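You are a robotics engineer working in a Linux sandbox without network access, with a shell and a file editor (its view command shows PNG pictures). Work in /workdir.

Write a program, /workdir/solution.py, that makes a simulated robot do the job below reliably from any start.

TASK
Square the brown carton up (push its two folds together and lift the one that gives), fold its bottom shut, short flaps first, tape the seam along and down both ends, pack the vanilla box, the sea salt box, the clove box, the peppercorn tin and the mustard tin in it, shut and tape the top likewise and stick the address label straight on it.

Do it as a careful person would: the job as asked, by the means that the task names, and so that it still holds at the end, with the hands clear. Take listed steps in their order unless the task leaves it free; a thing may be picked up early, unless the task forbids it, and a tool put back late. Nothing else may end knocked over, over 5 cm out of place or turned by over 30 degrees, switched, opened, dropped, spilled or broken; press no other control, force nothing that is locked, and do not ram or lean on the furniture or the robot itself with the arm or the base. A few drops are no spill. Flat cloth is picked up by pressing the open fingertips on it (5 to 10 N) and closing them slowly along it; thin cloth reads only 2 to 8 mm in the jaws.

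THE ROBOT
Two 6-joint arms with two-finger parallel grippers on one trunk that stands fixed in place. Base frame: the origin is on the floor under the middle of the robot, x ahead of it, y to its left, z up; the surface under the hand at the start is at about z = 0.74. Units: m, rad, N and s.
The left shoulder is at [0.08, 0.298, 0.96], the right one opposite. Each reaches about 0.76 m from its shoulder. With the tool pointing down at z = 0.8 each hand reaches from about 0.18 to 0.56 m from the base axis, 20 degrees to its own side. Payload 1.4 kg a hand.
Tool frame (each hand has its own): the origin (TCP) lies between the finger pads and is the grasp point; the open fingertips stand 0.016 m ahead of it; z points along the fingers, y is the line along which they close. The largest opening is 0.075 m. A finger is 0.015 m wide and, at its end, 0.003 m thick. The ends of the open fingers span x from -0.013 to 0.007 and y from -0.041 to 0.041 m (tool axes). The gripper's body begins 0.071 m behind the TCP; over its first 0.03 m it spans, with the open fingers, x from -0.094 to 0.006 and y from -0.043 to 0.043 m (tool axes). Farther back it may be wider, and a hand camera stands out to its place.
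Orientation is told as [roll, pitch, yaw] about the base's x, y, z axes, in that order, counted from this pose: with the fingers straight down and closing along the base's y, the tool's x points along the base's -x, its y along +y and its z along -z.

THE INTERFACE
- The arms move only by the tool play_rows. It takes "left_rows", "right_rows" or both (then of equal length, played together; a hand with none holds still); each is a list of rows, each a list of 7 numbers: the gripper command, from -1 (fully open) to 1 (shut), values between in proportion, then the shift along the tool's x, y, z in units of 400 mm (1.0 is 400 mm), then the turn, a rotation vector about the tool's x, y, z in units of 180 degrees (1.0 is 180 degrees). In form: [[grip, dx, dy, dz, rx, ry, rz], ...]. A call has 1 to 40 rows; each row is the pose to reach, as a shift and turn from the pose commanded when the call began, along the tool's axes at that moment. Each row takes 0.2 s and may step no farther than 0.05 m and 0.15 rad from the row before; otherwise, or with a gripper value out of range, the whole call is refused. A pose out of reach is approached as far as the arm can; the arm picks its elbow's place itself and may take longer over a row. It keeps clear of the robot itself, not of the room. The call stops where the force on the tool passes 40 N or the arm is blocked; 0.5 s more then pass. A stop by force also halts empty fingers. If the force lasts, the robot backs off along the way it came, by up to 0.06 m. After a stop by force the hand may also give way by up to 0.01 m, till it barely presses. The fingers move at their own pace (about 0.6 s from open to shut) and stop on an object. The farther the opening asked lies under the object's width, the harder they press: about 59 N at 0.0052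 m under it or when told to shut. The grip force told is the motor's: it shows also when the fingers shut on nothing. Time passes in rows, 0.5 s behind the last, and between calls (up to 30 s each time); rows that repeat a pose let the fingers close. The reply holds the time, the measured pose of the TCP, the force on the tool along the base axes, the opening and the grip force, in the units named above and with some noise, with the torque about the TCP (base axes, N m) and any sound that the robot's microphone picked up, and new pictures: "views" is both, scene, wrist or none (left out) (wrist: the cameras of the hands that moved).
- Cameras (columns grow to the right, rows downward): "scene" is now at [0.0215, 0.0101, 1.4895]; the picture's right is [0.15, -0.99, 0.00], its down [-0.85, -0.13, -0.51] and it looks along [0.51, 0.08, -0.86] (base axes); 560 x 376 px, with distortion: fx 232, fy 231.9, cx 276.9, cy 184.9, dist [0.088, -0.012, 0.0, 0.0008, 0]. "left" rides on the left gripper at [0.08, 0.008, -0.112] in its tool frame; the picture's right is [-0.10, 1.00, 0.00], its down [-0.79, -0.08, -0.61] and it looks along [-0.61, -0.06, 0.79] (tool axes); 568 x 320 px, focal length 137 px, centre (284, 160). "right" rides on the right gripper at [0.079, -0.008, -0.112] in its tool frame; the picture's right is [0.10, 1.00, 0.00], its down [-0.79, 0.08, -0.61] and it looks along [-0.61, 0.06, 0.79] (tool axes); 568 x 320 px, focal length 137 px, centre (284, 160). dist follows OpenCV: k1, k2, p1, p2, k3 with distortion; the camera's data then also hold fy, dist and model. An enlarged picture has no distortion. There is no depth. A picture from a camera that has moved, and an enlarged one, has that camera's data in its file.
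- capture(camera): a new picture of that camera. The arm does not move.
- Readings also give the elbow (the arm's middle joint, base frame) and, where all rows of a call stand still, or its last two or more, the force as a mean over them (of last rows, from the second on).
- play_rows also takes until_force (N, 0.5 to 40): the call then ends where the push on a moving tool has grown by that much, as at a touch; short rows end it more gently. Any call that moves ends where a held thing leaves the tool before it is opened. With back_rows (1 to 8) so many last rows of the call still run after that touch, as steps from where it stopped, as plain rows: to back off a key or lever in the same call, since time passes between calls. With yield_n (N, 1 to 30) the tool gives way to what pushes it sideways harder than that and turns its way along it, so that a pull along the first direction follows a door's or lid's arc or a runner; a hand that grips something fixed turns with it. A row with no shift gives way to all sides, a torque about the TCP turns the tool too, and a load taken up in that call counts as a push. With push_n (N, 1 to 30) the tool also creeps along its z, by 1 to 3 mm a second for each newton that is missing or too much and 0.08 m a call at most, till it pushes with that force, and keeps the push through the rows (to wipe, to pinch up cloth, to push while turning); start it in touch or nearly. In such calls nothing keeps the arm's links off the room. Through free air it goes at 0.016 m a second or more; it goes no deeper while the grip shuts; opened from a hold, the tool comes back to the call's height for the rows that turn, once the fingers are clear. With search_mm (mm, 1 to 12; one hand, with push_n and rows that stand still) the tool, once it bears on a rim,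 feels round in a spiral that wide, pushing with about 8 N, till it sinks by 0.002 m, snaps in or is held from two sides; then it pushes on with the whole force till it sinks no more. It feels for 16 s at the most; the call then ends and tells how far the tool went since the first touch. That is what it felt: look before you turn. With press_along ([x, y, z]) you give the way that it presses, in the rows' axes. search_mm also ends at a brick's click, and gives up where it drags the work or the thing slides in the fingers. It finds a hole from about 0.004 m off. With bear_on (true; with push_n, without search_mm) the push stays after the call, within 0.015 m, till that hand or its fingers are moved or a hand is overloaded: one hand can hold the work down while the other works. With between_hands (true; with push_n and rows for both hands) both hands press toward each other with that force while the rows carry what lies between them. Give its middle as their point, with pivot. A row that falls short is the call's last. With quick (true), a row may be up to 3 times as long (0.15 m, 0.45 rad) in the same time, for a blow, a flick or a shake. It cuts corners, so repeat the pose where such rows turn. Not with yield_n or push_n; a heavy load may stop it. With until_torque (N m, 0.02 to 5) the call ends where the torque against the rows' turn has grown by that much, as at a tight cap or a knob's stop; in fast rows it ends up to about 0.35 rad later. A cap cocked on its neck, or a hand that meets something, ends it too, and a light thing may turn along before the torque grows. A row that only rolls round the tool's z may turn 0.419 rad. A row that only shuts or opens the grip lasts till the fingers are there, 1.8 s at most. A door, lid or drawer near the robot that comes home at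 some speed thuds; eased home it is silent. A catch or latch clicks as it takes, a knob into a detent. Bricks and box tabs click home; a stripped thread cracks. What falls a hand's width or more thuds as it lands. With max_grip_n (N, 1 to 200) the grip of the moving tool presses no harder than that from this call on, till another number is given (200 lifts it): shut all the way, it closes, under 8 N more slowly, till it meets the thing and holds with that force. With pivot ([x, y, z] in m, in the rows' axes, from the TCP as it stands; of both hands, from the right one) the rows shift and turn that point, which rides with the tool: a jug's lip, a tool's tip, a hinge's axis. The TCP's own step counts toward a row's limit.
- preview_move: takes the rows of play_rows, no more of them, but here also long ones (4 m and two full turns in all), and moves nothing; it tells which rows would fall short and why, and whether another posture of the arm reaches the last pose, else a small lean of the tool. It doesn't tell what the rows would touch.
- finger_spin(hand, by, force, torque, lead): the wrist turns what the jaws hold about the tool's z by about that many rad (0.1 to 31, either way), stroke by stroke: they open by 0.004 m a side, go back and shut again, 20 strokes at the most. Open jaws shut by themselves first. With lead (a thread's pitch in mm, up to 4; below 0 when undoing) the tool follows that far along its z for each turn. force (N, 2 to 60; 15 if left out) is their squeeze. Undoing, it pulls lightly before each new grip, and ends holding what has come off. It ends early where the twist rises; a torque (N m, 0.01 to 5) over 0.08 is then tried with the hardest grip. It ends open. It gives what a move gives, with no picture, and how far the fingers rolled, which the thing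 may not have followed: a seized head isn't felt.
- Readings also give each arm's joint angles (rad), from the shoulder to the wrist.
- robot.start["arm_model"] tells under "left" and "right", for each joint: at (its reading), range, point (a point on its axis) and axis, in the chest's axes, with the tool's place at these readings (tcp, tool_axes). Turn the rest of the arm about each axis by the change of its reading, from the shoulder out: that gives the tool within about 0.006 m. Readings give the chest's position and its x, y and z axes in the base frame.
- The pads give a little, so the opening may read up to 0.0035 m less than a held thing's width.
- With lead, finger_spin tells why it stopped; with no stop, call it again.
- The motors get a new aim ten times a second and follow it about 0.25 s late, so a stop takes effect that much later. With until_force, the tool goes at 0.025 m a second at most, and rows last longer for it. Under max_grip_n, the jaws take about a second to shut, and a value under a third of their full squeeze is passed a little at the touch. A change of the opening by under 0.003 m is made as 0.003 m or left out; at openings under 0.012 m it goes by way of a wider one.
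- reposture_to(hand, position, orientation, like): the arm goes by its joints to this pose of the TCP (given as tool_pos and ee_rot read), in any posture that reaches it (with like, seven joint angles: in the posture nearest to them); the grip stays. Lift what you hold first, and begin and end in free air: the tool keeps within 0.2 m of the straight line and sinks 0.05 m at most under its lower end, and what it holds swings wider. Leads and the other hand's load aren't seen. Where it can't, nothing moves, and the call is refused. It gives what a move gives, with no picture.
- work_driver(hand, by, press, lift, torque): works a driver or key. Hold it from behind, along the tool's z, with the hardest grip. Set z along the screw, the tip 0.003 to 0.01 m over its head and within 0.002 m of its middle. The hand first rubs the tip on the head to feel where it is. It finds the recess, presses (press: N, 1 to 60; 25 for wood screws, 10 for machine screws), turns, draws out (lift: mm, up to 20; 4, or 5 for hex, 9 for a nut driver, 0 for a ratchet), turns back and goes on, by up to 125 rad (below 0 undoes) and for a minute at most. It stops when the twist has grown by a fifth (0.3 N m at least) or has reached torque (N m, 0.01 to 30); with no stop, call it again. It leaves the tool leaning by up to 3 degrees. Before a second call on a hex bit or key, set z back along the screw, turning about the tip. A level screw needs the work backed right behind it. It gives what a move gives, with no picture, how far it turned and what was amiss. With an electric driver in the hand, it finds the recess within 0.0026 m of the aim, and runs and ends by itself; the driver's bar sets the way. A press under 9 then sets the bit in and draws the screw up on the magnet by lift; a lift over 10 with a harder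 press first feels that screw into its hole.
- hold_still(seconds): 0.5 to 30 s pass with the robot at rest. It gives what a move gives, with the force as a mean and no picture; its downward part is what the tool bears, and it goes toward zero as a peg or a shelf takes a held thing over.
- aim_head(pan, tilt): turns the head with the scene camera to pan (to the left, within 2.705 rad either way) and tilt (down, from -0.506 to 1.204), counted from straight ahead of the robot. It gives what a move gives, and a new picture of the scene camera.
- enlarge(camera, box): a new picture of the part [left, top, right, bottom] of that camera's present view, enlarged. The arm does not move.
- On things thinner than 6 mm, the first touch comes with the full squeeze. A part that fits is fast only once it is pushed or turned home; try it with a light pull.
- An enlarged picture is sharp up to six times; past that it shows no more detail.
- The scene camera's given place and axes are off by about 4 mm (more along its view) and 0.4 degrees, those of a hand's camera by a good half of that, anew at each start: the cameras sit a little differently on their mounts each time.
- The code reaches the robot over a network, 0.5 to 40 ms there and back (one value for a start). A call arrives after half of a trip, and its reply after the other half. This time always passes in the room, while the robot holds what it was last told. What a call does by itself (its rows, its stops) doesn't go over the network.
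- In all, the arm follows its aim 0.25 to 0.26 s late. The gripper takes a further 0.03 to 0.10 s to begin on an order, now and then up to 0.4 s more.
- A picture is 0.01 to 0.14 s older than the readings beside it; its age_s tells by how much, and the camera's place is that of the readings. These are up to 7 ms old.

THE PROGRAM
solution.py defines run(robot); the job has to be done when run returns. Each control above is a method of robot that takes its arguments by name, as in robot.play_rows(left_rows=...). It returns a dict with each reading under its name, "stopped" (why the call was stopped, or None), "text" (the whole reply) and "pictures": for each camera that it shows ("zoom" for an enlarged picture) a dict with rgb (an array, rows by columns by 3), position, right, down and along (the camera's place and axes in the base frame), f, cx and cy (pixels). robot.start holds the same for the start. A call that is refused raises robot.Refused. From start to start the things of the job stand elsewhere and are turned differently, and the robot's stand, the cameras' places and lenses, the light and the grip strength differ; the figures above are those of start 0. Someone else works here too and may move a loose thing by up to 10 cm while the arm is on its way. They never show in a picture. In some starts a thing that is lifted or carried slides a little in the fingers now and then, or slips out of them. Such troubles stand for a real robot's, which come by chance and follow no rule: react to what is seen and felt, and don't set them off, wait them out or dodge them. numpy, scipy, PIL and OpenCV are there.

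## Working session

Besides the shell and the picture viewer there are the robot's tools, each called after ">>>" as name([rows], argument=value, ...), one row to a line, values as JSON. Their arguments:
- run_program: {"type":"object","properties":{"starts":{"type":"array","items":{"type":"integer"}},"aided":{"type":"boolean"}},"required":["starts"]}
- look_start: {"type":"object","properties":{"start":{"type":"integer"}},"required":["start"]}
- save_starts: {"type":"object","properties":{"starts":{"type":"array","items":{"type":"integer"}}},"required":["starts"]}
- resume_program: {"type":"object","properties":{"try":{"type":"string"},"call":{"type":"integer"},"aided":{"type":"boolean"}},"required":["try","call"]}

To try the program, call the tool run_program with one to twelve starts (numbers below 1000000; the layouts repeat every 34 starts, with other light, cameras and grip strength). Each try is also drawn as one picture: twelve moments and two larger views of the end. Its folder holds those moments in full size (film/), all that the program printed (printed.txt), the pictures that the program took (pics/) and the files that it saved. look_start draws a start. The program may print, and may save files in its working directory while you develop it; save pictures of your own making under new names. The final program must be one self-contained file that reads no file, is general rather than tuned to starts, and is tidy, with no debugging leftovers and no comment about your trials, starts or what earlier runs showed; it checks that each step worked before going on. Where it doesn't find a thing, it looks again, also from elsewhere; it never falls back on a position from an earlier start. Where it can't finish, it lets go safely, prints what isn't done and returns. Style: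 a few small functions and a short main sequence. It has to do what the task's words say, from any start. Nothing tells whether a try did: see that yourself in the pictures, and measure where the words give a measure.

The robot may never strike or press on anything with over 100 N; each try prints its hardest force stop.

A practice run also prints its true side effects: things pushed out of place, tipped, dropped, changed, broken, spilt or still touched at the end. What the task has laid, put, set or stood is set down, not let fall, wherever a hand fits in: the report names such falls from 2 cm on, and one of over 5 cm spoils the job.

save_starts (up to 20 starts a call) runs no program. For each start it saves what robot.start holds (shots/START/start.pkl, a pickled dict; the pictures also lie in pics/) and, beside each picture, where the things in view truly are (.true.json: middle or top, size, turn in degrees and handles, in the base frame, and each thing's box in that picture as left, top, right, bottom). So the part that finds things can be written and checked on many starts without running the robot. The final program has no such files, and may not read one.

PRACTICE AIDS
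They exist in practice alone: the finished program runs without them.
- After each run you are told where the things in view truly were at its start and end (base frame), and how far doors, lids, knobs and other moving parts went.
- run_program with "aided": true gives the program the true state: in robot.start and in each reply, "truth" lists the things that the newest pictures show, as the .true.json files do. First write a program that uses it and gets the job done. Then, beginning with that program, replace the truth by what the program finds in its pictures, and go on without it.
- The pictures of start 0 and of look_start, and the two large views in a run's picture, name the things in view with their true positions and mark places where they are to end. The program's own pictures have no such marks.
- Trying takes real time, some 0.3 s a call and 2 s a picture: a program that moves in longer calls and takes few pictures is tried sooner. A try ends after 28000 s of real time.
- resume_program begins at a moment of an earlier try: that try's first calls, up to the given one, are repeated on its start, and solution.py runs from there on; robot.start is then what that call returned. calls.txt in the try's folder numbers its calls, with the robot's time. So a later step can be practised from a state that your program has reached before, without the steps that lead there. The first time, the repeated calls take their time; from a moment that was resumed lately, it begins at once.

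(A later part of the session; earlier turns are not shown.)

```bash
        tips = origins[:, None] + np.array(path) @ np.swapaxes(frames, 1, 2)
        scores.append(rate(hand, tips, (frames @ axes)[:, None], opening, fixtures(bench)[1:]) - 2.0)
    return np.min(scores, 0)


def slide_path(start, via, goal):
    """Places of the flat carton on the way from start by via to goal; its middle moves in straight lines."""
    middle = lambda place, sign: place + sign * apply(rz(place[..., 2]), WIDTH / 2 * Y)
    t = np.linspace(0, 1, 7)[:, None]
    a, b, c = (middle(place, -1)[..., None, :] for place in np.broadcast_arrays(start, via, goal))
    return middle(np.concatenate([a + t * (b - a), b + t[1:] * (c - b)], -2), 1)


def plan_slide(bench):
    """The way of the flat carton to a place where it can be squared, as a list of places."""
    start = bench.carton.place
    places = np.vstack([start, grid(np.arange(0.36, 0.51, 0.02), np.arange(-0.04, 0.25, 0.02), range(-30, 31, 10))])
    effort = np.linalg.norm((places - start) * vec(1, 1, 0.002), axis=1) + np.linalg.norm((places - bench.site) * vec(1, 1, 0.003), axis=1)
    goal = places[(np.minimum(rate_squaring(bench, places), 1.2) - 3 * effort).argmax()]
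    detours = grid(np.arange(-0.09, 0.1, 0.03), np.arange(-0.09, 0.1, 0.03), vec(-0.4, 0, 0.4) * (goal - start)[2])
    paths = slide_path(start, slide_path(start, start, goal)[9] + detours, goal)
    room = np.minimum(flat_room(bench, paths), np.minimum(0.012, flat_room(bench, start) + np.linspace(0, 0.04, 13)))
    support = bench.inside(paths - apply(rz(paths[..., 2]), WIDTH / 2 * Y)).min(1)
    return paths[(room.sum(1) + np.minimum(support - 0.07, 0) - 0.05 * np.linalg.norm(detours * vec(1, 1, 0.001), axis=1)).argmax()]


def squaring_zone(bench):
    """Where the flat carton and the hands will pass, as boxes."""
    path = plan_slide(bench)
    flat = lambda place, y, size: block(vec(*place[:2], TABLE) + rz(place[2]) @ (y * Y), rz(place[2]), size)
    return [flat(place, -0.075, (0.27, 0.38, 0.1)) for place in path[1:]] + [flat(path[-1], 0.06, (0.28, 0.24, 0.1)), site_zone(bench)]


def slide(bench, path):
    """Slide the flat carton along some places with a fingertip of each hand."""
    middles = path * vec(1, 1, 0) - apply(rz(path[:, 2]), WIDTH / 2 * Y) + (TABLE + 0.008) * Z
    turns, back = rz(path[:, 2] - path[:, 2].mean()), np.clip(0.43 - middles[:, 0].mean(), -0.03, 0.03)
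    routes = {}
    for hand in bench.hands:
        hand.tip = FINGERTIP
        points = [way(p, attitude(-45 * hand.sign, 30), push=-6 * Z) for p in middles + turns @ vec(back, 0.095 * hand.sign, 0)]
        beside = upright(0.45, middles[:, 1].mean() - 0.15 * hand.sign, (1, 0.33, 0.6), TABLE)
        routes[hand] = suited(hand, points, SHUT, bench.boxes(bench.carton)[1:] + [beside], range(-45, 46, 15), range(-20, 31, 10))
    bench.approach({hand: way(route[0]['p'] + 0.04 * Z, route[0]['R'], opening=SHUT) for hand, route in routes.items()})
    bench.move({hand: [way(route[0]['p']), dict(route[0], rows=3)] for hand, route in routes.items()}, 0.06)
    bench.track({hand: route[1:] + route[-1:] for hand, route in routes.items()}, 6.0, np.diag([1.0, 1, 0]))
    bench.move({hand: [way(hand.pose()[0], push=np.zeros(3)), way(hand.pose()[0] + 0.06 * Z)] for hand in routes}, 0.08)


def lay_out(bench):
    """Bring the flat carton to where both hands get at its folds."""
    for _ in range(8):
        bench.park()
        carton = bench.see_carton(0.5, 0.01)
        path = plan_slide(bench)
        if np.linalg.norm((path[-1] - carton.place) * vec(1, 1, 0.002)) < 0.03 and rate_squaring(bench, carton.place[None])[0] > 0:
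            return
        within = (np.abs(path - carton.place) < vec(0.15, 0.15, 36)).all(1)
        path = path[:max(2, within.cumprod().sum())]
        slide(bench, path[np.unique(np.linspace(0, len(path) - 1, 5).round().astype(int))])
        carton.place = path[min(len(path) - 1, 12)]
    raise Failed('the flat carton does not slide into place')


def square_up(bench, forces):
    """Push the folds together and lift the right one, then bend the carton well past square, so that it springs back to it."""
    left, right = bench.hands
    bench.park()
    if bench.see_carton(25, 0.01 if bench.carton.shear > 170 else 3).shear > 170:
        bench.carton.shear = 178.0
        lay_out(bench)
    carton, start, force = bench.carton, 180 - bench.carton.shear, next(forces)
    F, on = carton.frame()[1], lambda point: carton.at(*point - (BOARD + WIDTH / 2) * Z)
    ends = {left: on(vec(0, LENGTH / 2, 0.002)), right: on(fold(start))}
    outside = {hand: ends[hand] + F @ vec(0.004, 0.013 * hand.sign, 0) for hand in ends}
    for hand in ends:
        hand.tip = AT_FOLD[hand.side][0]
    bench.approach({hand: way(outside[hand] + 0.025 * Z, F @ AT_FOLD[hand.side][1], opening=AT_FOLD[hand.side][2]) for hand in ends})
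    bench.move({hand: way(outside[hand], push=-1.5 * Z * (hand is left or start < 8)) for hand in ends}, 0.05)
    sunk = {hand: (hand.pose()[0] - outside[hand])[2] * Z for hand in ends}
    bench.move({hand: way(ends[hand] + sunk[hand], push=F @ vec(0, -3 * hand.sign, -1.5)) for hand in ends}, 0.03)

    def bend(angles, forces):
        chords = [unit(ends[left] - on(fold(angle))) * force for angle, force in zip(angles, forces)]
        bench.move({right: [way(on(fold(angle)) + sunk[right], push=chord + 0.5 * Z) for angle, chord in zip(angles, chords)],
                    left: [way(push=-chord * vec(1, 1, 0) - 2 * Z) for chord in chords]}, 0.05)
        return np.linalg.norm(left.pose()[0] - right.pose()[0]) - np.linalg.norm(ends[left] - on(fold(angles[-1])))

    if start < 12:
        slack = bend([2], [8])
        bend([8, 8, 11, 13, 15, 17, 20, 24], [8, force, force, force, force, force - 3, 7, 5])
        if abs(bend(range(28, 45, 4), [4] * 5) - slack) > 0.013:
            bend([30, 20, 10, 3], [3] * 4)
            raise Failed('the folds did not give')
    angles = np.arange(np.clip(start, 44, 86) + 4, 93, 4)
    bend(angles, np.full(len(angles), 3.5))
    bench.move({left: [way(push=np.zeros(3)), way(ends[left] + F @ vec(0, 0.04, 0.03)), way(ends[left] + F @ vec(0, 0.13, 0.13))]})
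    press = lambda angle, force: way(on(fold(angle)), push=force * F @ vec(0, 0.2 - np.cos(angle * DEG), -np.sin(angle * DEG)))
    bench.move({right: [press(angle, 4) for angle in range(96, 137, 4)]})
    bench.wait(30)
    bench.move({right: [press(angle, 1) for angle in range(130, 105, -4)]})
    bench.move({right: [way(on(fold(100) + 0.012 * Z), push=np.zeros(3)), way(on(fold(90) + vec(0, -0.07, 0.04)))]}, 0.05)
    carton.shear = 88.0
    bench.park()
    if abs(bench.see_carton(25).shear - 90) > 8:
        raise Failed('the carton does not stay square')


def roll_over(bench, before):
    """Take the carton between both hands by its ends, turn its near side up and set it down at the site."""
    bench.park()
    carton = bench.see_carton()
    low, high = (carton.low, carton.high) if carton.standing else (np.where(carton.high > 60, 90.0, 0.0), np.zeros(4))
    after = carton.but(place=bench.site, standing=not carton.standing, low=low, high=high, shear=90.0 if carton.low.max() + carton.high.max() > 60 else carton.shear)
    (start, F), end = carton.frame(), after.frame()[0]
    t = np.linspace(0, 1, 7)
    middles = np.array([start] * 2 + [vec(*(start + k * (end - start))[:2], 0.905) for k in t] + [end] * 2)
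    frames = np.array([F] * 2 + list(rz((1 - t) * carton.place[2]) @ ry(90 * t)) + [ry(90)] * 2)
    routes = {}
    for hand in bench.hands:
        hand.tip = vec(0.005, 0, 0.016)
        places = middles + apply(frames, [vec(-0.018, hand.sign * (0.1085 + gap), 0.018) for gap in [0.025] + [0] * 9 + [0.025]])
        g = grid(range(10, 81, 10), range(25, 66, 10))
        axes = frames @ (ry(-g[:, 0]) @ attitude(-90 * hand.sign, 90 - g[:, 1]))[:, None]
        score = rate(hand, np.broadcast_to(places, axes.shape[:-1]), axes, 0.04, bench.boxes(carton)) - ((g - (35, 40)) ** 2).sum(1) / 900
        routes[hand] = [way(p, R, push=-7 * hand.sign * frame @ Y) for p, R, frame in zip(places, axes[score.argmax()], frames)]
    bench.approach({hand: dict(route[0], opening=0.04) for hand, route in routes.items()})
    bench.move({hand: [way(route[1]['p']), dict(route[1], rows=3)] for hand, route in routes.items()}, 0.05)
    if abs(np.linalg.norm(bench.left.pose()[0] - bench.right.pose()[0]) - 0.217) > 0.018:
        raise Failed('the hands did not get the carton between them')
    bench.move({hand: route[2:-2] for hand, route in routes.items()}, 0.1)
    vars(carton).update(vars(after))
    bench.move({hand: [route[-2], way(push=route[-2]['push'] - Z, rows=2), way(push=np.zeros(3)), way(route[-1]['p'])] for hand, route in routes.items()}, 0.05)


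def spin(bench, goal, sides):
    """Turn the standing carton on the table between two fingertips, at its long sides or at its ends."""
    carton, routes = bench.carton, {}
    start, above = carton.place, 0.02 if carton.low.min() < 60 else 0.03
    for hand in bench.hands:
        hand.tip, points = FINGERTIP, []
        for t, gap in [(0, 0.025), *[(t, 0) for t in np.linspace(0, 1, 7)], (1, 0.025)]:
            place = start + t * (goal - start)
            (middle, F), yaw = carton.frame(place), place[2]
            out = hand.sign * F @ (X if sides else Y)
            if hand is bench.left:
                axes = attitude(-92 if sides else 0.9 * yaw - 90, 58)
            else:
                axes = attitude(yaw + 5, 58) if sides else attitude(80 + 0.14 * yaw, 62, 0.35 * yaw)
            points.append(way(middle + out * ((WIDTH if sides else LENGTH) / 2 + BOARD + gap) + above * Z, axes, push=-5 * out))
        routes[hand] = suited(hand, points, SHUT, bench.boxes(carton), range(-20, 21, 10), range(-18, 13, 6))
    bench.approach({hand: dict(route[0], opening=SHUT) for hand, route in routes.items()})
    bench.move({hand: [way(route[1]['p']), dict(route[1], rows=3)] for hand, route in routes.items()}, 0.05)
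    bench.move({hand: route[2:-1] for hand, route in routes.items()}, 0.08)
    carton.place = goal + vec(0, 0, (start - goal)[2] * (0 if sides else 0.2))
    bench.move({hand: [way(push=np.zeros(3)), way(route[-1]['p'])] for hand, route in routes.items()}, 0.05)


def steer(bench, goal):
    """Bring the standing carton to a place, and see it there."""
    for _ in range(6):
        bench.park()
        now = bench.see_carton().place
        if (np.abs(now - goal) < vec(0.018, 0.018, 6)).all():
            return bench.carton
        sides = now[2] > (33 if goal[2] > 45 else 50)
        yaw = max(goal[2], 38) if sides else min(1.15 * goal[2] - 0.15 * now[2], 52)
        part = np.clip((yaw - now[2]) / (goal[2] - now[2]), 0, 1) if abs(goal[2] - now[2]) > 15 else 1
        spin(bench, vec(*(now + part * (goal - now))[:2], yaw), sides)
    raise Failed('the carton does not turn into place')
E
cat > src/i_flaps.py <<'E'


# ---------------------------------------------------------------- the flaps

FAR, LEFT, NEAR, RIGHT = range(4)


def short_wall(hand):
    return LEFT if hand.sign > 0 else RIGHT


def flap_angle(carton, wall, point):
    """How far a high flap is bent in if a point lies on its outer face."""
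    hinge, inward = carton.flap(wall, 0, 0.003, 0)
    return wrap(np.arctan2((point - hinge) @ inward, (point - hinge)[2]) / DEG - 60) + 60


def fold_short_flaps(bench, depth, seconds):
    """Bend both short flaps well past level and hold them there, so that they spring back to about level."""
    carton, routes = steer(bench, bench.site), {}
    F = carton.frame()[1]
    for hand in bench.hands:
        hand.tip, wall, points = vec(0, 0, 0.016), short_wall(hand), []
        first = min(carton.high[wall], 70)
        for angle, off in [(first, 0.025), *[(angle, 0.004) for angle in np.linspace(first, depth, 20)]]:
            place, inward = carton.flap(wall, angle, off, 0.058)
            lean = np.interp(angle, [0, 90, 130, 150], [45, 40, 32, 27])
            points.append(way(place, F @ attitude(-90 * hand.sign, lean), push=inward * np.clip(angle / 35, 0, 3.5)))
        routes[hand] = suited(hand, points, 0.03, fixtures(bench), (-10, 0, 10), (0, 5))
    bench.approach({hand: dict(route[0], opening=0.03) for hand, route in routes.items()})
    bench.move({hand: route[1:-2] for hand, route in routes.items()}, 0.08)
    bench.track({hand: route[-2:] + route[-1:] for hand, route in routes.items()}, 3.0)
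    bent = min(flap_angle(carton, short_wall(hand), hand.pose()[0]) for hand in routes)
    bench.wait(seconds)
    bench.move({hand: [way(point['p'], point['R'], push=np.zeros(3)) for point in route[:8:-2]] + [way(carton.at(0, 0.07 * hand.sign, 0.15))]
                for hand, route in routes.items()}, 0.1)
    carton.high[[LEFT, RIGHT]] = 0.63 * bent - 4
    if bent < depth - 20:
        raise Failed('the short flaps did not go in')


def spread_short_flaps(bench):
    """Bend the short flaps outward, to let the hand in."""
    carton, routes = steer(bench, bench.site), {}
    for hand in bench.hands:
        hand.tip, wall = vec(0, 0, 0.016), short_wall(hand)
        inside, axes = carton.flap(wall, carton.high[wall], -0.028)[0], carton.frame()[1] @ attitude(0, 25)
        points = [way(inside + 0.035 * Z, axes), way(inside, axes)]
        for angle in np.linspace(carton.high[wall], -62, 9):
            place, inward = carton.flap(wall, angle, -0.006)
            points.append(way(place, axes, push=inward * np.clip(angle / 15, -3, 0)))
        routes[hand] = suited(hand, points, SHUT, fixtures(bench), range(-30, 31, 15), (-10, 0, 10))
    bench.approach({hand: dict(route[0], opening=SHUT) for hand, route in routes.items()})
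    bench.move({hand: route[1:] for hand, route in routes.items()}, 0.06)
    bench.wait(10)
    bench.move({hand: [way(point['p'], push=np.zeros(3)) for point in route[:2:-1] + route[:1]] for hand, route in routes.items()}, 0.1)
    carton.high[[LEFT, RIGHT]] = -32
    bench.park()
    if bench.see_carton(flaps=12).high[[LEFT, RIGHT]].max() > -15:
        raise Failed('the short flaps did not stay spread')


def long_flap_route(bench, hand, along):
    """Waypoints on which a hand folds its long flap: one in front of it, then one every 8.5 degrees from 5 to 90."""
    carton, points = bench.carton, []
    hand.tip, wall = FINGERTIP, FAR if hand is bench.left else NEAR
    for i, angle in enumerate([min(carton.high[wall], 0), *np.linspace(5, 90, 11)]):
        off = 0.03 if i == 0 else np.interp(angle, [0, 45, 90], [0.008, 0.004, 0.002]) if wall == FAR else 0.003
        place, inward = carton.flap(wall, angle, off, np.interp(angle, [0, 30, 90], [0.062, 0.064, 0.056]), along)
        axes = attitude(-87, 59) if wall == FAR else carton.frame()[1] @ attitude(0, np.interp(angle, [10, 55], [48, 60]))
        points.append(way(place, axes, push=np.clip(angle / 4, 0, 5) * inward * vec(1, 1, min(1, angle / 60))))
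    opening = SHUT if wall == FAR else OPEN
    points = suited(hand, points, opening, fixtures(bench), range(-12, 13, 6) if wall == FAR else [0], range(-10, 11, 5))
    return [dict(point, opening=opening) for point in points]


def fold_together(bench, routes):
    """Fold both long flaps at once, which does not push the carton sideways."""
    bench.approach({hand: route[0] for hand, route in routes.items()})
    bench.track({hand: route[1:] for hand, route in routes.items()}, give_up=0.03)


def fold_in_turn(bench, routes):
    """Fold the long flaps while the right hand keeps the short ones down till the far flap covers them."""
    (left, right), carton = bench.hands, bench.carton
    over = lambda x, z, **more: way(carton.at(x, 0, 0.05 + z), carton.frame()[1] @ attitude(0, 25), **more)
    plug = suited(right, [over(-0.02, 0.06), over(-0.02, 0.022), over(-0.04, 0.018), over(-0.04, -0.012, push=-4 * Z),
                          over(-0.04, 0.012, push=np.zeros(3)), over(-0.035, 0.04), over(-0.035, 0.1)], OPEN, fixtures(bench), leans=(0, 5, 10, 15))
    bench.approach({right: dict(plug[0], opening=OPEN), left: routes[left][0]})
    bench.move({right: plug[1:4]}, 0.05)
    bench.track({left: routes[left][1:7]}, give_up=0.03)
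    bench.move({right: plug[4:]}, 0.08)
    bench.move({right: [way(carton.at(-0.11, 0, 0.16), routes[right][0]['R']), routes[right][0]]}, 0.12)
    bench.settle(right)
    bench.move({right: routes[right][1:4]}, 0.08)
    bench.track({left: routes[left][7:]}, give_up=0.03)
    bench.track({right: routes[right][4:]}, give_up=0.03)


def fold_long_flaps(bench, ways):
    """Fold both long flaps over the short ones, and hold them till their creases have set."""
    carton, fold_them = steer(bench, bench.slant), next(ways)
    routes = {hand: long_flap_route(bench, hand, 0.088 * (fold_them is fold_in_turn and hand is bench.left)) for hand in bench.hands[::-1]}
    try:
        fold_them(bench, routes)
        bench.move({hand: way(push=-6.5 * Z) for hand in routes})
        if max(hand.pose()[0][2] for hand in routes) > carton.at(0, 0, HEIGHT / 2 + 0.016)[2]:
            raise Failed('the long flaps did not close')
        bench.wait(30)
        carton.high[[FAR, NEAR]] = 54
    finally:
        bench.move({hand: [way(hand.pose()[0], push=np.zeros(3))] + [way(point['p']) for point in route[-2:5:-2] if point['p'][2] > hand.pose()[0][2]]
                    + [way(carton.at(0.07 * hand.sign, 0, 0.15))] for hand, route in routes.items()}, 0.1)
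E
cat > src/j_tape.py <<'E'


# ---------------------------------------------------------------- the tape

GUN_MASS, GUN_CENTRE, ROLLER = 0.5, vec(0.02, -0.005, 0.029), vec(0.1415, -0.0505, 0.029)
GUN_SPHERES = np.array([[*vec(0.035, 0.009, 0.029) + rz(a) @ (0.03 * X), 0.028] for a in range(0, 360, 60)] + [[0.1, -0.035, 0.029, 0.028]]
                       + [[0.1415, -0.0505, z, 0.013] for z in (0.013, 0.045)] + [[u, -0.0173, 0.029, 0.016] for u in (-0.14, -0.11, -0.03)])
TAPING = vec(-0.052, -0.0173, 0.025), attitude(0, 8, 180)


def carrying(lean):
    return vec(-0.07, -0.0173, 0.025), attitude(0, lean)


def hold_gun(hand, hold, point=np.zeros(3), lifted=False):
    """Let a point of the gun be the hand's tip; hold is the tool's place and axes in the gun's frame."""
    place, axes = hold
    hand.tip, hand.centre, hand.mass = (point - place) @ axes, (GUN_CENTRE - place) @ axes, GUN_MASS * lifted
    hand.load = np.column_stack([(GUN_SPHERES[:, :3] - place) @ axes, GUN_SPHERES[:, 3]])[:len(GUN_SPHERES) * lifted]


def rate_gun(bench, hold, places, lift):
    hold_gun(bench.right, hold)
    origins = (places * vec(1, 1, 0) + TABLE * Z)[:, None] + np.outer((0, lift), Z)
    return rate(bench.right, origins, (rz(places[:, 2]) @ hold[1])[:, None], 0.06, bench.boxes(bench.gun, bench.carton, *bench.items))


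def choose_gun_rest(bench):
    """Choose where the gun is laid between the grip that fetches it and the one that tapes with it."""
    places = grid(np.arange(0.3, 0.53, 0.02), np.arange(-0.58, -0.27, 0.02), range(40, 101, 10))
    centres = (places * vec(1, 1, 0) + TABLE * Z)[:, None] + GUN_SPHERES[:, :3] @ np.swapaxes(rz(places[:, 2]), 1, 2)
    room = np.min([distance(centres, box) - GUN_SPHERES[:, 3] for box in bench.label.boxes() + [site_zone(bench)]], (0, 2))
    score = rate_gun(bench, TAPING, places, 0.12) + np.minimum(rate_gun(bench, carrying(26), places, 0.07), 2)
    score += 150 * np.minimum(room - 0.025, 0) + 150 * np.minimum(bench.inside(centres[:, :7]).min(1) - 0.025, 0)
    bench.gun_rest = places[(score - 3 * np.linalg.norm((places - bench.gun_home)[:, :2], axis=1)).argmax()]


def roller(carton, y, z, tilt, along=0.0, up=0.0):
    """A waypoint for the gun's roller, from the middle of the seam, with the gun tilted back and pushing along the seam and up."""
    F = carton.frame()[1]
    return way(carton.at(0, y, 0.054 + z), F @ rx(-tilt) @ ry(90) @ rx(180) @ TAPING[1], push=F @ vec(0, along, up))


def choose_slant(bench):
    """Choose where the carton stands for the long flaps and the tape, so that the gun gets down both of its ends."""
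    places = bench.site * vec(1, 1, 0) + grid(np.arange(-0.01, 0.08, 0.015), np.arange(-0.045, 0.03, 0.015), range(59, 75, 3))
    stations = (-0.135, -0.05, 3), (-0.115, 0.02, 3), (-0.02, 0.012, 0), (0.102, 0.012, 25), (0.13, 0, 55), (0.1205, -0.05, 55), (0.15, -0.04, 30)
    hold_gun(bench.right, TAPING, ROLLER, True)
    score = np.zeros(len(places))
    for low in (0.0, 90.0):
        paths = [[roller(bench.carton.but(place=place, standing=True, low=np.full(4, low)), *station) for station in stations] for place in places]
        score += rate(bench.right, *(np.array([[point[k] for point in path] for path in paths]) for k in 'pR'), 0.022, bench.boxes(bench.gun, bench.carton, *bench.items))
    hold_gun(bench.right, TAPING)
    score += 100 * np.minimum(bench.inside(places) - 0.125, 0) - (((places - vec(0.465, 0, 65)) / vec(0.07, 0.07, 12)) ** 2).sum(1)
    bench.slant = places[score.argmax()]


def take_gun(bench, hold, lift):
    """Grip the gun by its handle and lift it."""
    hand, gun = bench.right, bench.gun
    hold_gun(hand, hold)
    bench.approach({hand: way(gun.at(0, 0, 0.07), gun.frame()[1] @ hold[1], opening=0.06)})
    if not bench.sight(hand, gun):
        raise Failed('the tape gun is not where it was')
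    bench.move({hand: [way(gun.at(0, 0, 0.04), gun.frame()[1] @ hold[1]), way(gun.at(0, 0, 0))]}, 0.08)
    if hand.lag() < 0.014:
        bench.move({hand: way(opening=SHUT, rows=5)})
    if abs(hand.width - 0.021) > 0.005:
        bench.move({hand: [way(opening=0.06, rows=3), way(gun.at(0, 0, 0.07))]}, 0.1)
        raise Failed('the hand did not get the tape gun')
    hold_gun(hand, hold, lifted=True)
    bench.held[hand] = hold
    bench.move({hand: way(gun.at(0, 0, lift))}, 0.08)


def lay_gun(bench, place, lift):
    """Lay the gun down at a place."""
    hand, gun, hold = bench.right, bench.gun, bench.held[bench.right]
    origin, R = gun.frame(place)
    hold_gun(hand, hold, lifted=True)
    bench.travel(hand, way(origin + lift * Z, R @ hold[1]), bench.boxes(gun), 0.12)
    bench.settle(hand)
    bench.move({hand: way(origin + 0.006 * Z)}, 0.08)
    hold_gun(hand, hold)
    gun.place = place
    del bench.held[hand]
    bench.move({hand: [way(origin, rows=3), way(opening=0.06, rows=4), way(origin + 0.08 * Z)]}, 0.1)


def carry_gun(bench, gun, place):
    """Move the gun to another place on the table, and see that it lies there."""
    for _ in range(3):
        if (np.abs(wrap(gun.place - place)) < vec(0.015, 0.015, 8)).all():
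            return
        hold = max(map(carrying, range(10, 51, 8)), key=lambda hold: rate_gun(bench, hold, np.array([gun.place, place]), 0.07).min() + hold[1][0, 2] * -1)
        take_gun(bench, hold, 0.07)
        lay_gun(bench, place, 0.07)
        if not bench.sight(bench.right, gun):
            raise Failed('the tape gun does not lie where it was put')


def hold_flaps(bench, x, y, lean, opening, force):
    """Press on the long flaps with the left hand."""
    hand, carton = bench.left, bench.carton
    hand.tip = vec(0, 0, 0.016)
    above, down = suited(hand, [way(carton.at(x, y, z), attitude(-91, lean)) for z in (0.12 if x == 0 else 0.08, 0.056)], opening, fixtures(bench), (-10, 0, 10), (-5, 0, 5, 10))
    bench.approach({hand: dict(above, opening=opening)})
    bench.move({hand: [dict(down, push=-0.6 * force * Z * (x == 0)), way(push=-force * Z)]}, 0.05)
    if hand.pose()[0][2] > down['p'][2] + 0.012:
        raise Failed('the long flaps do not stay down')


def lift_off(bench, hand):
    bench.move({hand: [way(hand.pose()[0], push=np.zeros(3)), way(hand.pose()[0] + 0.04 * Z)]}, 0.06)


def start_strip(bench, gun):
    """Press the tape's end to the far end wall, and roll it up that wall and along half of the seam."""
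    hand, at = bench.right, lambda *station: roller(bench.carton, *station)
    if hand not in bench.held:
        carry_gun(bench, gun, bench.gun_rest)
        take_gun(bench, TAPING, 0.12)
    hold_gun(hand, TAPING, ROLLER, True)
    bench.travel(hand, at(-0.14, 0.03, 3), bench.boxes(gun), 0.12)
    bench.settle(hand)
    bench.move({hand: [at(-0.135, -0.05, 3), at(-0.1205, -0.05, 3), at(-0.1205, -0.05, 3, 8.5), way(rows=3)]}, 0.04)
    bench.heard = ''
    bench.move({hand: [at(-0.1205, -0.006, 3, 8.5), at(-0.1205, 0, 3, 2), at(-0.115, 0.02, 3), at(-0.095, 0.02, 0),
                       at(-0.095, 0.012, 0, 0, -7), at(-0.02, 0.012, 0, 0, -7)]}, 0.04)
    if 'rip' not in bench.sounds():
        bench.move({hand: at(-0.02, 0.05, 0)}, 0.05)
        raise Failed('the tape did not stick')


def finish_strip(bench):
    """Roll the tape along the rest of the seam and down the near end wall, and cut it by tilting the gun."""
    (left, right), at = bench.hands, lambda *station: roller(bench.carton, *station)
    bench.move({right: [at(0.05, 0.012, 5, 0, -7), at(0.102, 0.012, 25, 0, -7), at(0.105, 0.012, 25), at(0.128, 0.012, 45), at(0.132, -0.012, 55)]}, 0.04)
    bench.move({right: [at(0.1205, -0.012, 55), at(0.1205, -0.012, 55, -8)], left: [way(), way(push=bench.carton.frame()[1] @ vec(0, 6, -14))]}, 0.03)
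    bench.heard = ''
    bench.move({right: at(0.1205, -0.05, 55, -8)}, 0.04)
    for tilt in (45, 38, 30, 22, 14):
        if 'snap' not in bench.sounds():
            bench.move({right: at(0.1205, -0.05, tilt, -8)}, 0.03)
    bench.move({right: [way(push=np.zeros(3)), at(0.15, -0.04, 30)], left: way(push=-10 * Z)}, 0.04)
    bench.move({right: [at(0.15, 0.05, 20), at(-0.1, 0.08, 10)]}, 0.1)
    if 'snap' not in bench.sounds():
        raise Failed('the tape was not cut')


def tape_seam(bench):
    """Tape the seam between the long flaps, and down both ends."""
    left, right = bench.hands
    insist(bench, carry_gun, bench.gun, bench.gun_rest)
    carton = steer(bench, bench.slant)
    hold_flaps(bench, 0, 0.06, 45, 0.05, 12)
    carton.high[:] = 90
    insist(bench, start_strip, bench.gun, keep=True)
    bench.move({left: [way(push=np.zeros(3)), way(carton.at(0, 0.08, 0.084))]}, 0.05)
    hold_flaps(bench, 0.053, 0.03, 68, 0.02, 14)
    finish_strip(bench)
    lay_gun(bench, bench.gun_rest, 0.12)
    lift_off(bench, left)
    bench.park()
    if bench.see_carton(flaps=15).high[[FAR, NEAR]].min() < 75:
        raise Failed('the tape does not hold the flaps down')
    carton.high[:] = 90
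E
cat > src/k_label.py <<'E'


# ---------------------------------------------------------------- the label

PINCH, SHEET = vec(-0.003, 0, 0.016), block(vec(-0.003, 0, 0.061), np.eye(3), (0.076, 0.0004, 0.114))


def take_label(bench, label):
    """Pinch the end of the label that stands out of the feeder, and peel it off."""
    hand = bench.right
    hand.tip = PINCH
    path = lambda: [way(label.at(x, 0, 0.0748 + z), label.frame()[1] @ attitude(0, 45, -90))
                    for x, z in ((-0.085, 0.005), (-0.046, 0), (-0.076, 0.01), (-0.106, 0.11))]
    axes = label.frame()[1].T @ suited(hand, path(), 0.04, bench.boxes(), (-8, 0, 8), (0,))[0]['R']
    bench.approach({hand: way(path()[0]['p'], label.frame()[1] @ axes, opening=0.04)})
    if not bench.sight(hand, label):
        raise Failed('the label is not where it was')
    _, at, off, up = (way(point['p'], label.frame()[1] @ axes) for point in path())
    bench.move({hand: at}, 0.05)
    bench.settle(hand)
    bench.move({hand: [way(opening=0.02, rows=3), way(opening=SHUT, rows=5)]})
    bench.move({hand: [off, up]}, 0.05)


def stick_label(bench, label):
    """Lay the label on the near top flap, along the seam, and wipe it on."""
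    (left, right), carton = bench.hands, bench.carton
    take_label(bench, label)
    F, top = carton.frame()[1], lambda y, z: carton.at(-0.027, y, 0.0535 + z)
    right.load = np.array([[-0.003 + x, 0, z, 0.02] for x in (-0.025, 0.025) for z in (0.046, 0.096)])
    arc = [way(top(0.094 * np.cos(a * DEG) - 0.057, 0.005 + 0.094 * np.sin(a * DEG)), F @ attitude(-90, 65, -90)) for a in (60, 40, 30, 20, 10, 0)]
    bench.approach({right: arc[0]})
    bench.move({right: arc[1:]}, 0.04)
    right.load = np.zeros((0, 4))
    left.tip = vec(0, 0, 0.016)
    above, down, end = suited(left, [way(top(y, z), attitude(-103, 56)) for y, z in ((-0.04, 0.04), (-0.04, 0.003), (0.05, 0.003))], 0.02, fixtures(bench), leans=(0, 5, 10))
    bench.approach({left: dict(above, opening=0.02)})
    bench.move({left: [down, way(push=-9 * Z, rows=3)]}, 0.05)
    free = arc[-1]['p'] + 0.01 * arc[-1]['R'][:, 1] * np.sign(arc[-1]['R'][2, 1])
    bench.move({right: [way(free, opening=0.02, rows=4), way(free + 0.05 * F @ Y), way(free + F @ vec(-0.06, 0.07, 0.07))]}, 0.05)
    bench.park(right)
    bench.move({left: end}, 0.04)
    lift_off(bench, left)
    bench.park()
E
cat > src/l_main.py <<'E'


# ---------------------------------------------------------------- the job

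def let_go(bench, keep=False):
    """Stop pushing and set down what is held; if keep, the left hand and the gun stay as they are."""
    for hand, held in list(bench.held.items()):
        if hand.width < 0.008:
            hand.load, hand.mass = np.zeros((0, 4)), 0.0
            del bench.held[hand]
        elif isinstance(held, Grip):
            boxes = bench.boxes(held.thing)
            points = held.setting(*free_spots(bench, hand, held.thing, [site_zone(bench)]), boxes, hand.base)[1]
            bench.approach({hand: points[0]}, boxes)
            lay(bench, held, points, held.width + 0.02, points[:1])
        elif not keep:
            lay_gun(bench, bench.gun_rest if held is TAPING else bench.gun.place, 0.08)
    hands = [hand for hand in bench.hands[keep:] if hand not in bench.held]
    if hands:
        bench.move({hand: way(hand.pose()[0], push=np.zeros(3)) for hand in hands})
        bench.park(*hands)


def insist(bench, step, *details, keep=False):
    """Do a step; where it goes wrong, let go, look for the thing that it is about, and try again."""
    for tries_left in (3, 2, 1, 0):
        try:
            return step(bench, *details)
        except Failed as trouble:
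            if not tries_left:
                raise
            print('Trying again:', trouble)
            let_go(bench, keep)
            if details and isinstance(details[0], Thing) and bench.right not in bench.held:
                bench.seek(details[:1], 1 if details[0] in bench.items else -1)


def prepare(bench):
    insist(bench, survey)
    insist(bench, calibrate, np.random.default_rng(0))
    choose_site(bench)
    choose_slant(bench)
    choose_gun_rest(bench)
    make_room(bench, squaring_zone(bench))


def square_carton(bench):
    insist(bench, square_up, itertools.cycle((14, 18, 22)))
    insist(bench, roll_over, None)


def shut_bottom(bench):
    insist(bench, fold_short_flaps, 150, 60)
    insist(bench, fold_long_flaps, itertools.chain([fold_together], itertools.repeat(fold_in_turn)))


def pack_goods(bench):
    insist(bench, steer, bench.site)
    insist(bench, roll_over, None)
    insist(bench, roll_over, None)
    insist(bench, spread_short_flaps)
    for thing in bench.items:
        insist(bench, pack, thing)


def shut_top(bench):
    insist(bench, fold_short_flaps, 132, 30)
    insist(bench, fold_long_flaps, itertools.repeat(fold_in_turn))


def put_gun_back(bench):
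    insist(bench, carry_gun, bench.gun, bench.gun_home)


def label_carton(bench):
    steer(bench, bench.slant)
    insist(bench, stick_label, bench.label)


STEPS = [('looking over the table', prepare), ('squaring the carton', square_carton), ('shutting its bottom', shut_bottom),
         ('taping its bottom', tape_seam), ('packing it', pack_goods), ('shutting its top', shut_top), ('taping its top', tape_seam),
         ('putting the tape gun back', put_gun_back), ('sticking the label on', label_carton)]


def run(robot):
    bench, steps = Bench(robot), list(STEPS)
    try:
        while steps:
            steps[0][1](bench)
            steps.pop(0)
    except (Failed, robot.Refused) as trouble:
        print('Stopped: %s. Not done: %s.' % (trouble, ', '.join(name for name, _ in steps)))
    try:
        let_go(bench)
    except (Failed, robot.Refused) as trouble:
        print('The hands are not clear: %s.' % trouble)
E
python - <<'E'
s=open('/workdir/src/a_motion.py').read()
s=s.replace("import copy\n","import copy\nimport itertools\n")
a=s.index("    def force(self)"); b=s.index("def way(")
s=s[:a]+'''    def lag(self):
        """How far the tip is from where it is meant to be."""
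        return np.linalg.norm(self.pose(self.goal)[0] - self.pose()[0])


'''+s[b:]
s=s.replace('''    def steps(self''','''    def sounds(self):
        return ' '.join(line for line in self.heard.splitlines() if line.startswith('heard'))

    def wait(self, seconds):
        for passed in range(0, seconds, 30):
            self.note(self.robot.hold_still(seconds=min(30, seconds - passed)))

    def steps(self''').replace("self.heard += reply['text']","self.heard += reply['text'] + '\\n'")
s=s.replace("def track(self, routes, most=6.0, free=np.eye(3), speed=0.08):","def track(self, routes, most=6.0, free=np.eye(3), give_up=1.0):")
s=s.replace("zip(routes, points)}, speed)\n            for h in routes:\n","zip(routes, points)}, 0.08)\n            for h in routes:\n                if h.lag() > give_up:\n                    raise Failed('the %s hand is held up' % h.side)\n")
s=s.replace("def move(self, routes, speed=0.2, **options):","def move(self, routes, speed=0.2):").replace("self.play(frames[1:], options)","self.play(frames[1:])").replace("def play(self, frames, options):","def play(self, frames):").replace("rows.items()}, **options))","rows.items()}))")
open('/workdir/src/a_motion.py','w').write(s)
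s=open('/workdir/src/e_bench.py').read()
s=s.replace("self.scene, self.cast, self.packed = None, 1.0, []","self.scene, self.cast, self.packed, self.held = None, 1.0, [], {}")
open('/workdir/src/e_bench.py','w').write(s)
E
grep -h -o "heard[^|]*" runs/046*/replies.txt | sort | uniq -c; grep -h "SOUND" runs/046*/printed.txt | head -20
```

```text
      4 heard: rip
      1 heard: rip, rip
      1 heard: rip, rip, rip
      1 heard: snap
      1 heard: snap, rip
      1 heard: snap, rip, snap, rip
SOUND 258 ['heard: rip']
SOUND 259 ['heard: snap, rip']
SOUND 260 ['heard: rip']
SOUND 261 ['heard: rip, rip']
SOUND 267 ['heard: rip, rip, rip']
SOUND 270 ['heard: rip']
SOUND 272 ['heard: rip']
SOUND 274 ['heard: snap, rip, snap, rip']
SOUND 276 ['heard: snap']
```

```bash
cd /workdir; ls; ls src; wc -l src/[a-l]_*.py
```

```text
__pycache__
cal_fit.pkl
cal_sets.pkl
dry
dry.py
e1.py
e2.py
e3.py
e4.py
kin.py
lay.py
lib0.py
lib1.py
m.sh
maps.py
mk.sh
mont.py
old
pics
rect.py
rep.py
runs
s1.py
shots
solution.py
src
start0
t.py
t0.py
t2.py
t3.py
tab.py
vis.py
vis0.py
a_motion.py
b_space.py
c_sight.py
d_things.py
dev.py
e10.py
e11.py
e12.py
e13.py
e14.py
e15.py
e16.py
e17.py
e5.py
e6.py
e7.py
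e8.py
e9.py
e_bench.py
f_survey.py
g_items.py
h_carton.py
i_flaps.py
j_tape.py
k_label.py
l_main.py
x_flap.py
x_gun.py
x_label.py
x_pack.py
x_spin.py
x_sq.py
x_tape.py
x_top.py
x_turn.py
  286 src/a_motion.py
  134 src/b_space.py
  223 src/c_sight.py
  143 src/d_things.py
  147 src/e_bench.py
   89 src/f_survey.py
  178 src/g_items.py
  213 src/h_carton.py
  113 src/i_flaps.py
  167 src/j_tape.py
   44 src/k_label.py
   96 src/l_main.py
 1833 total
```

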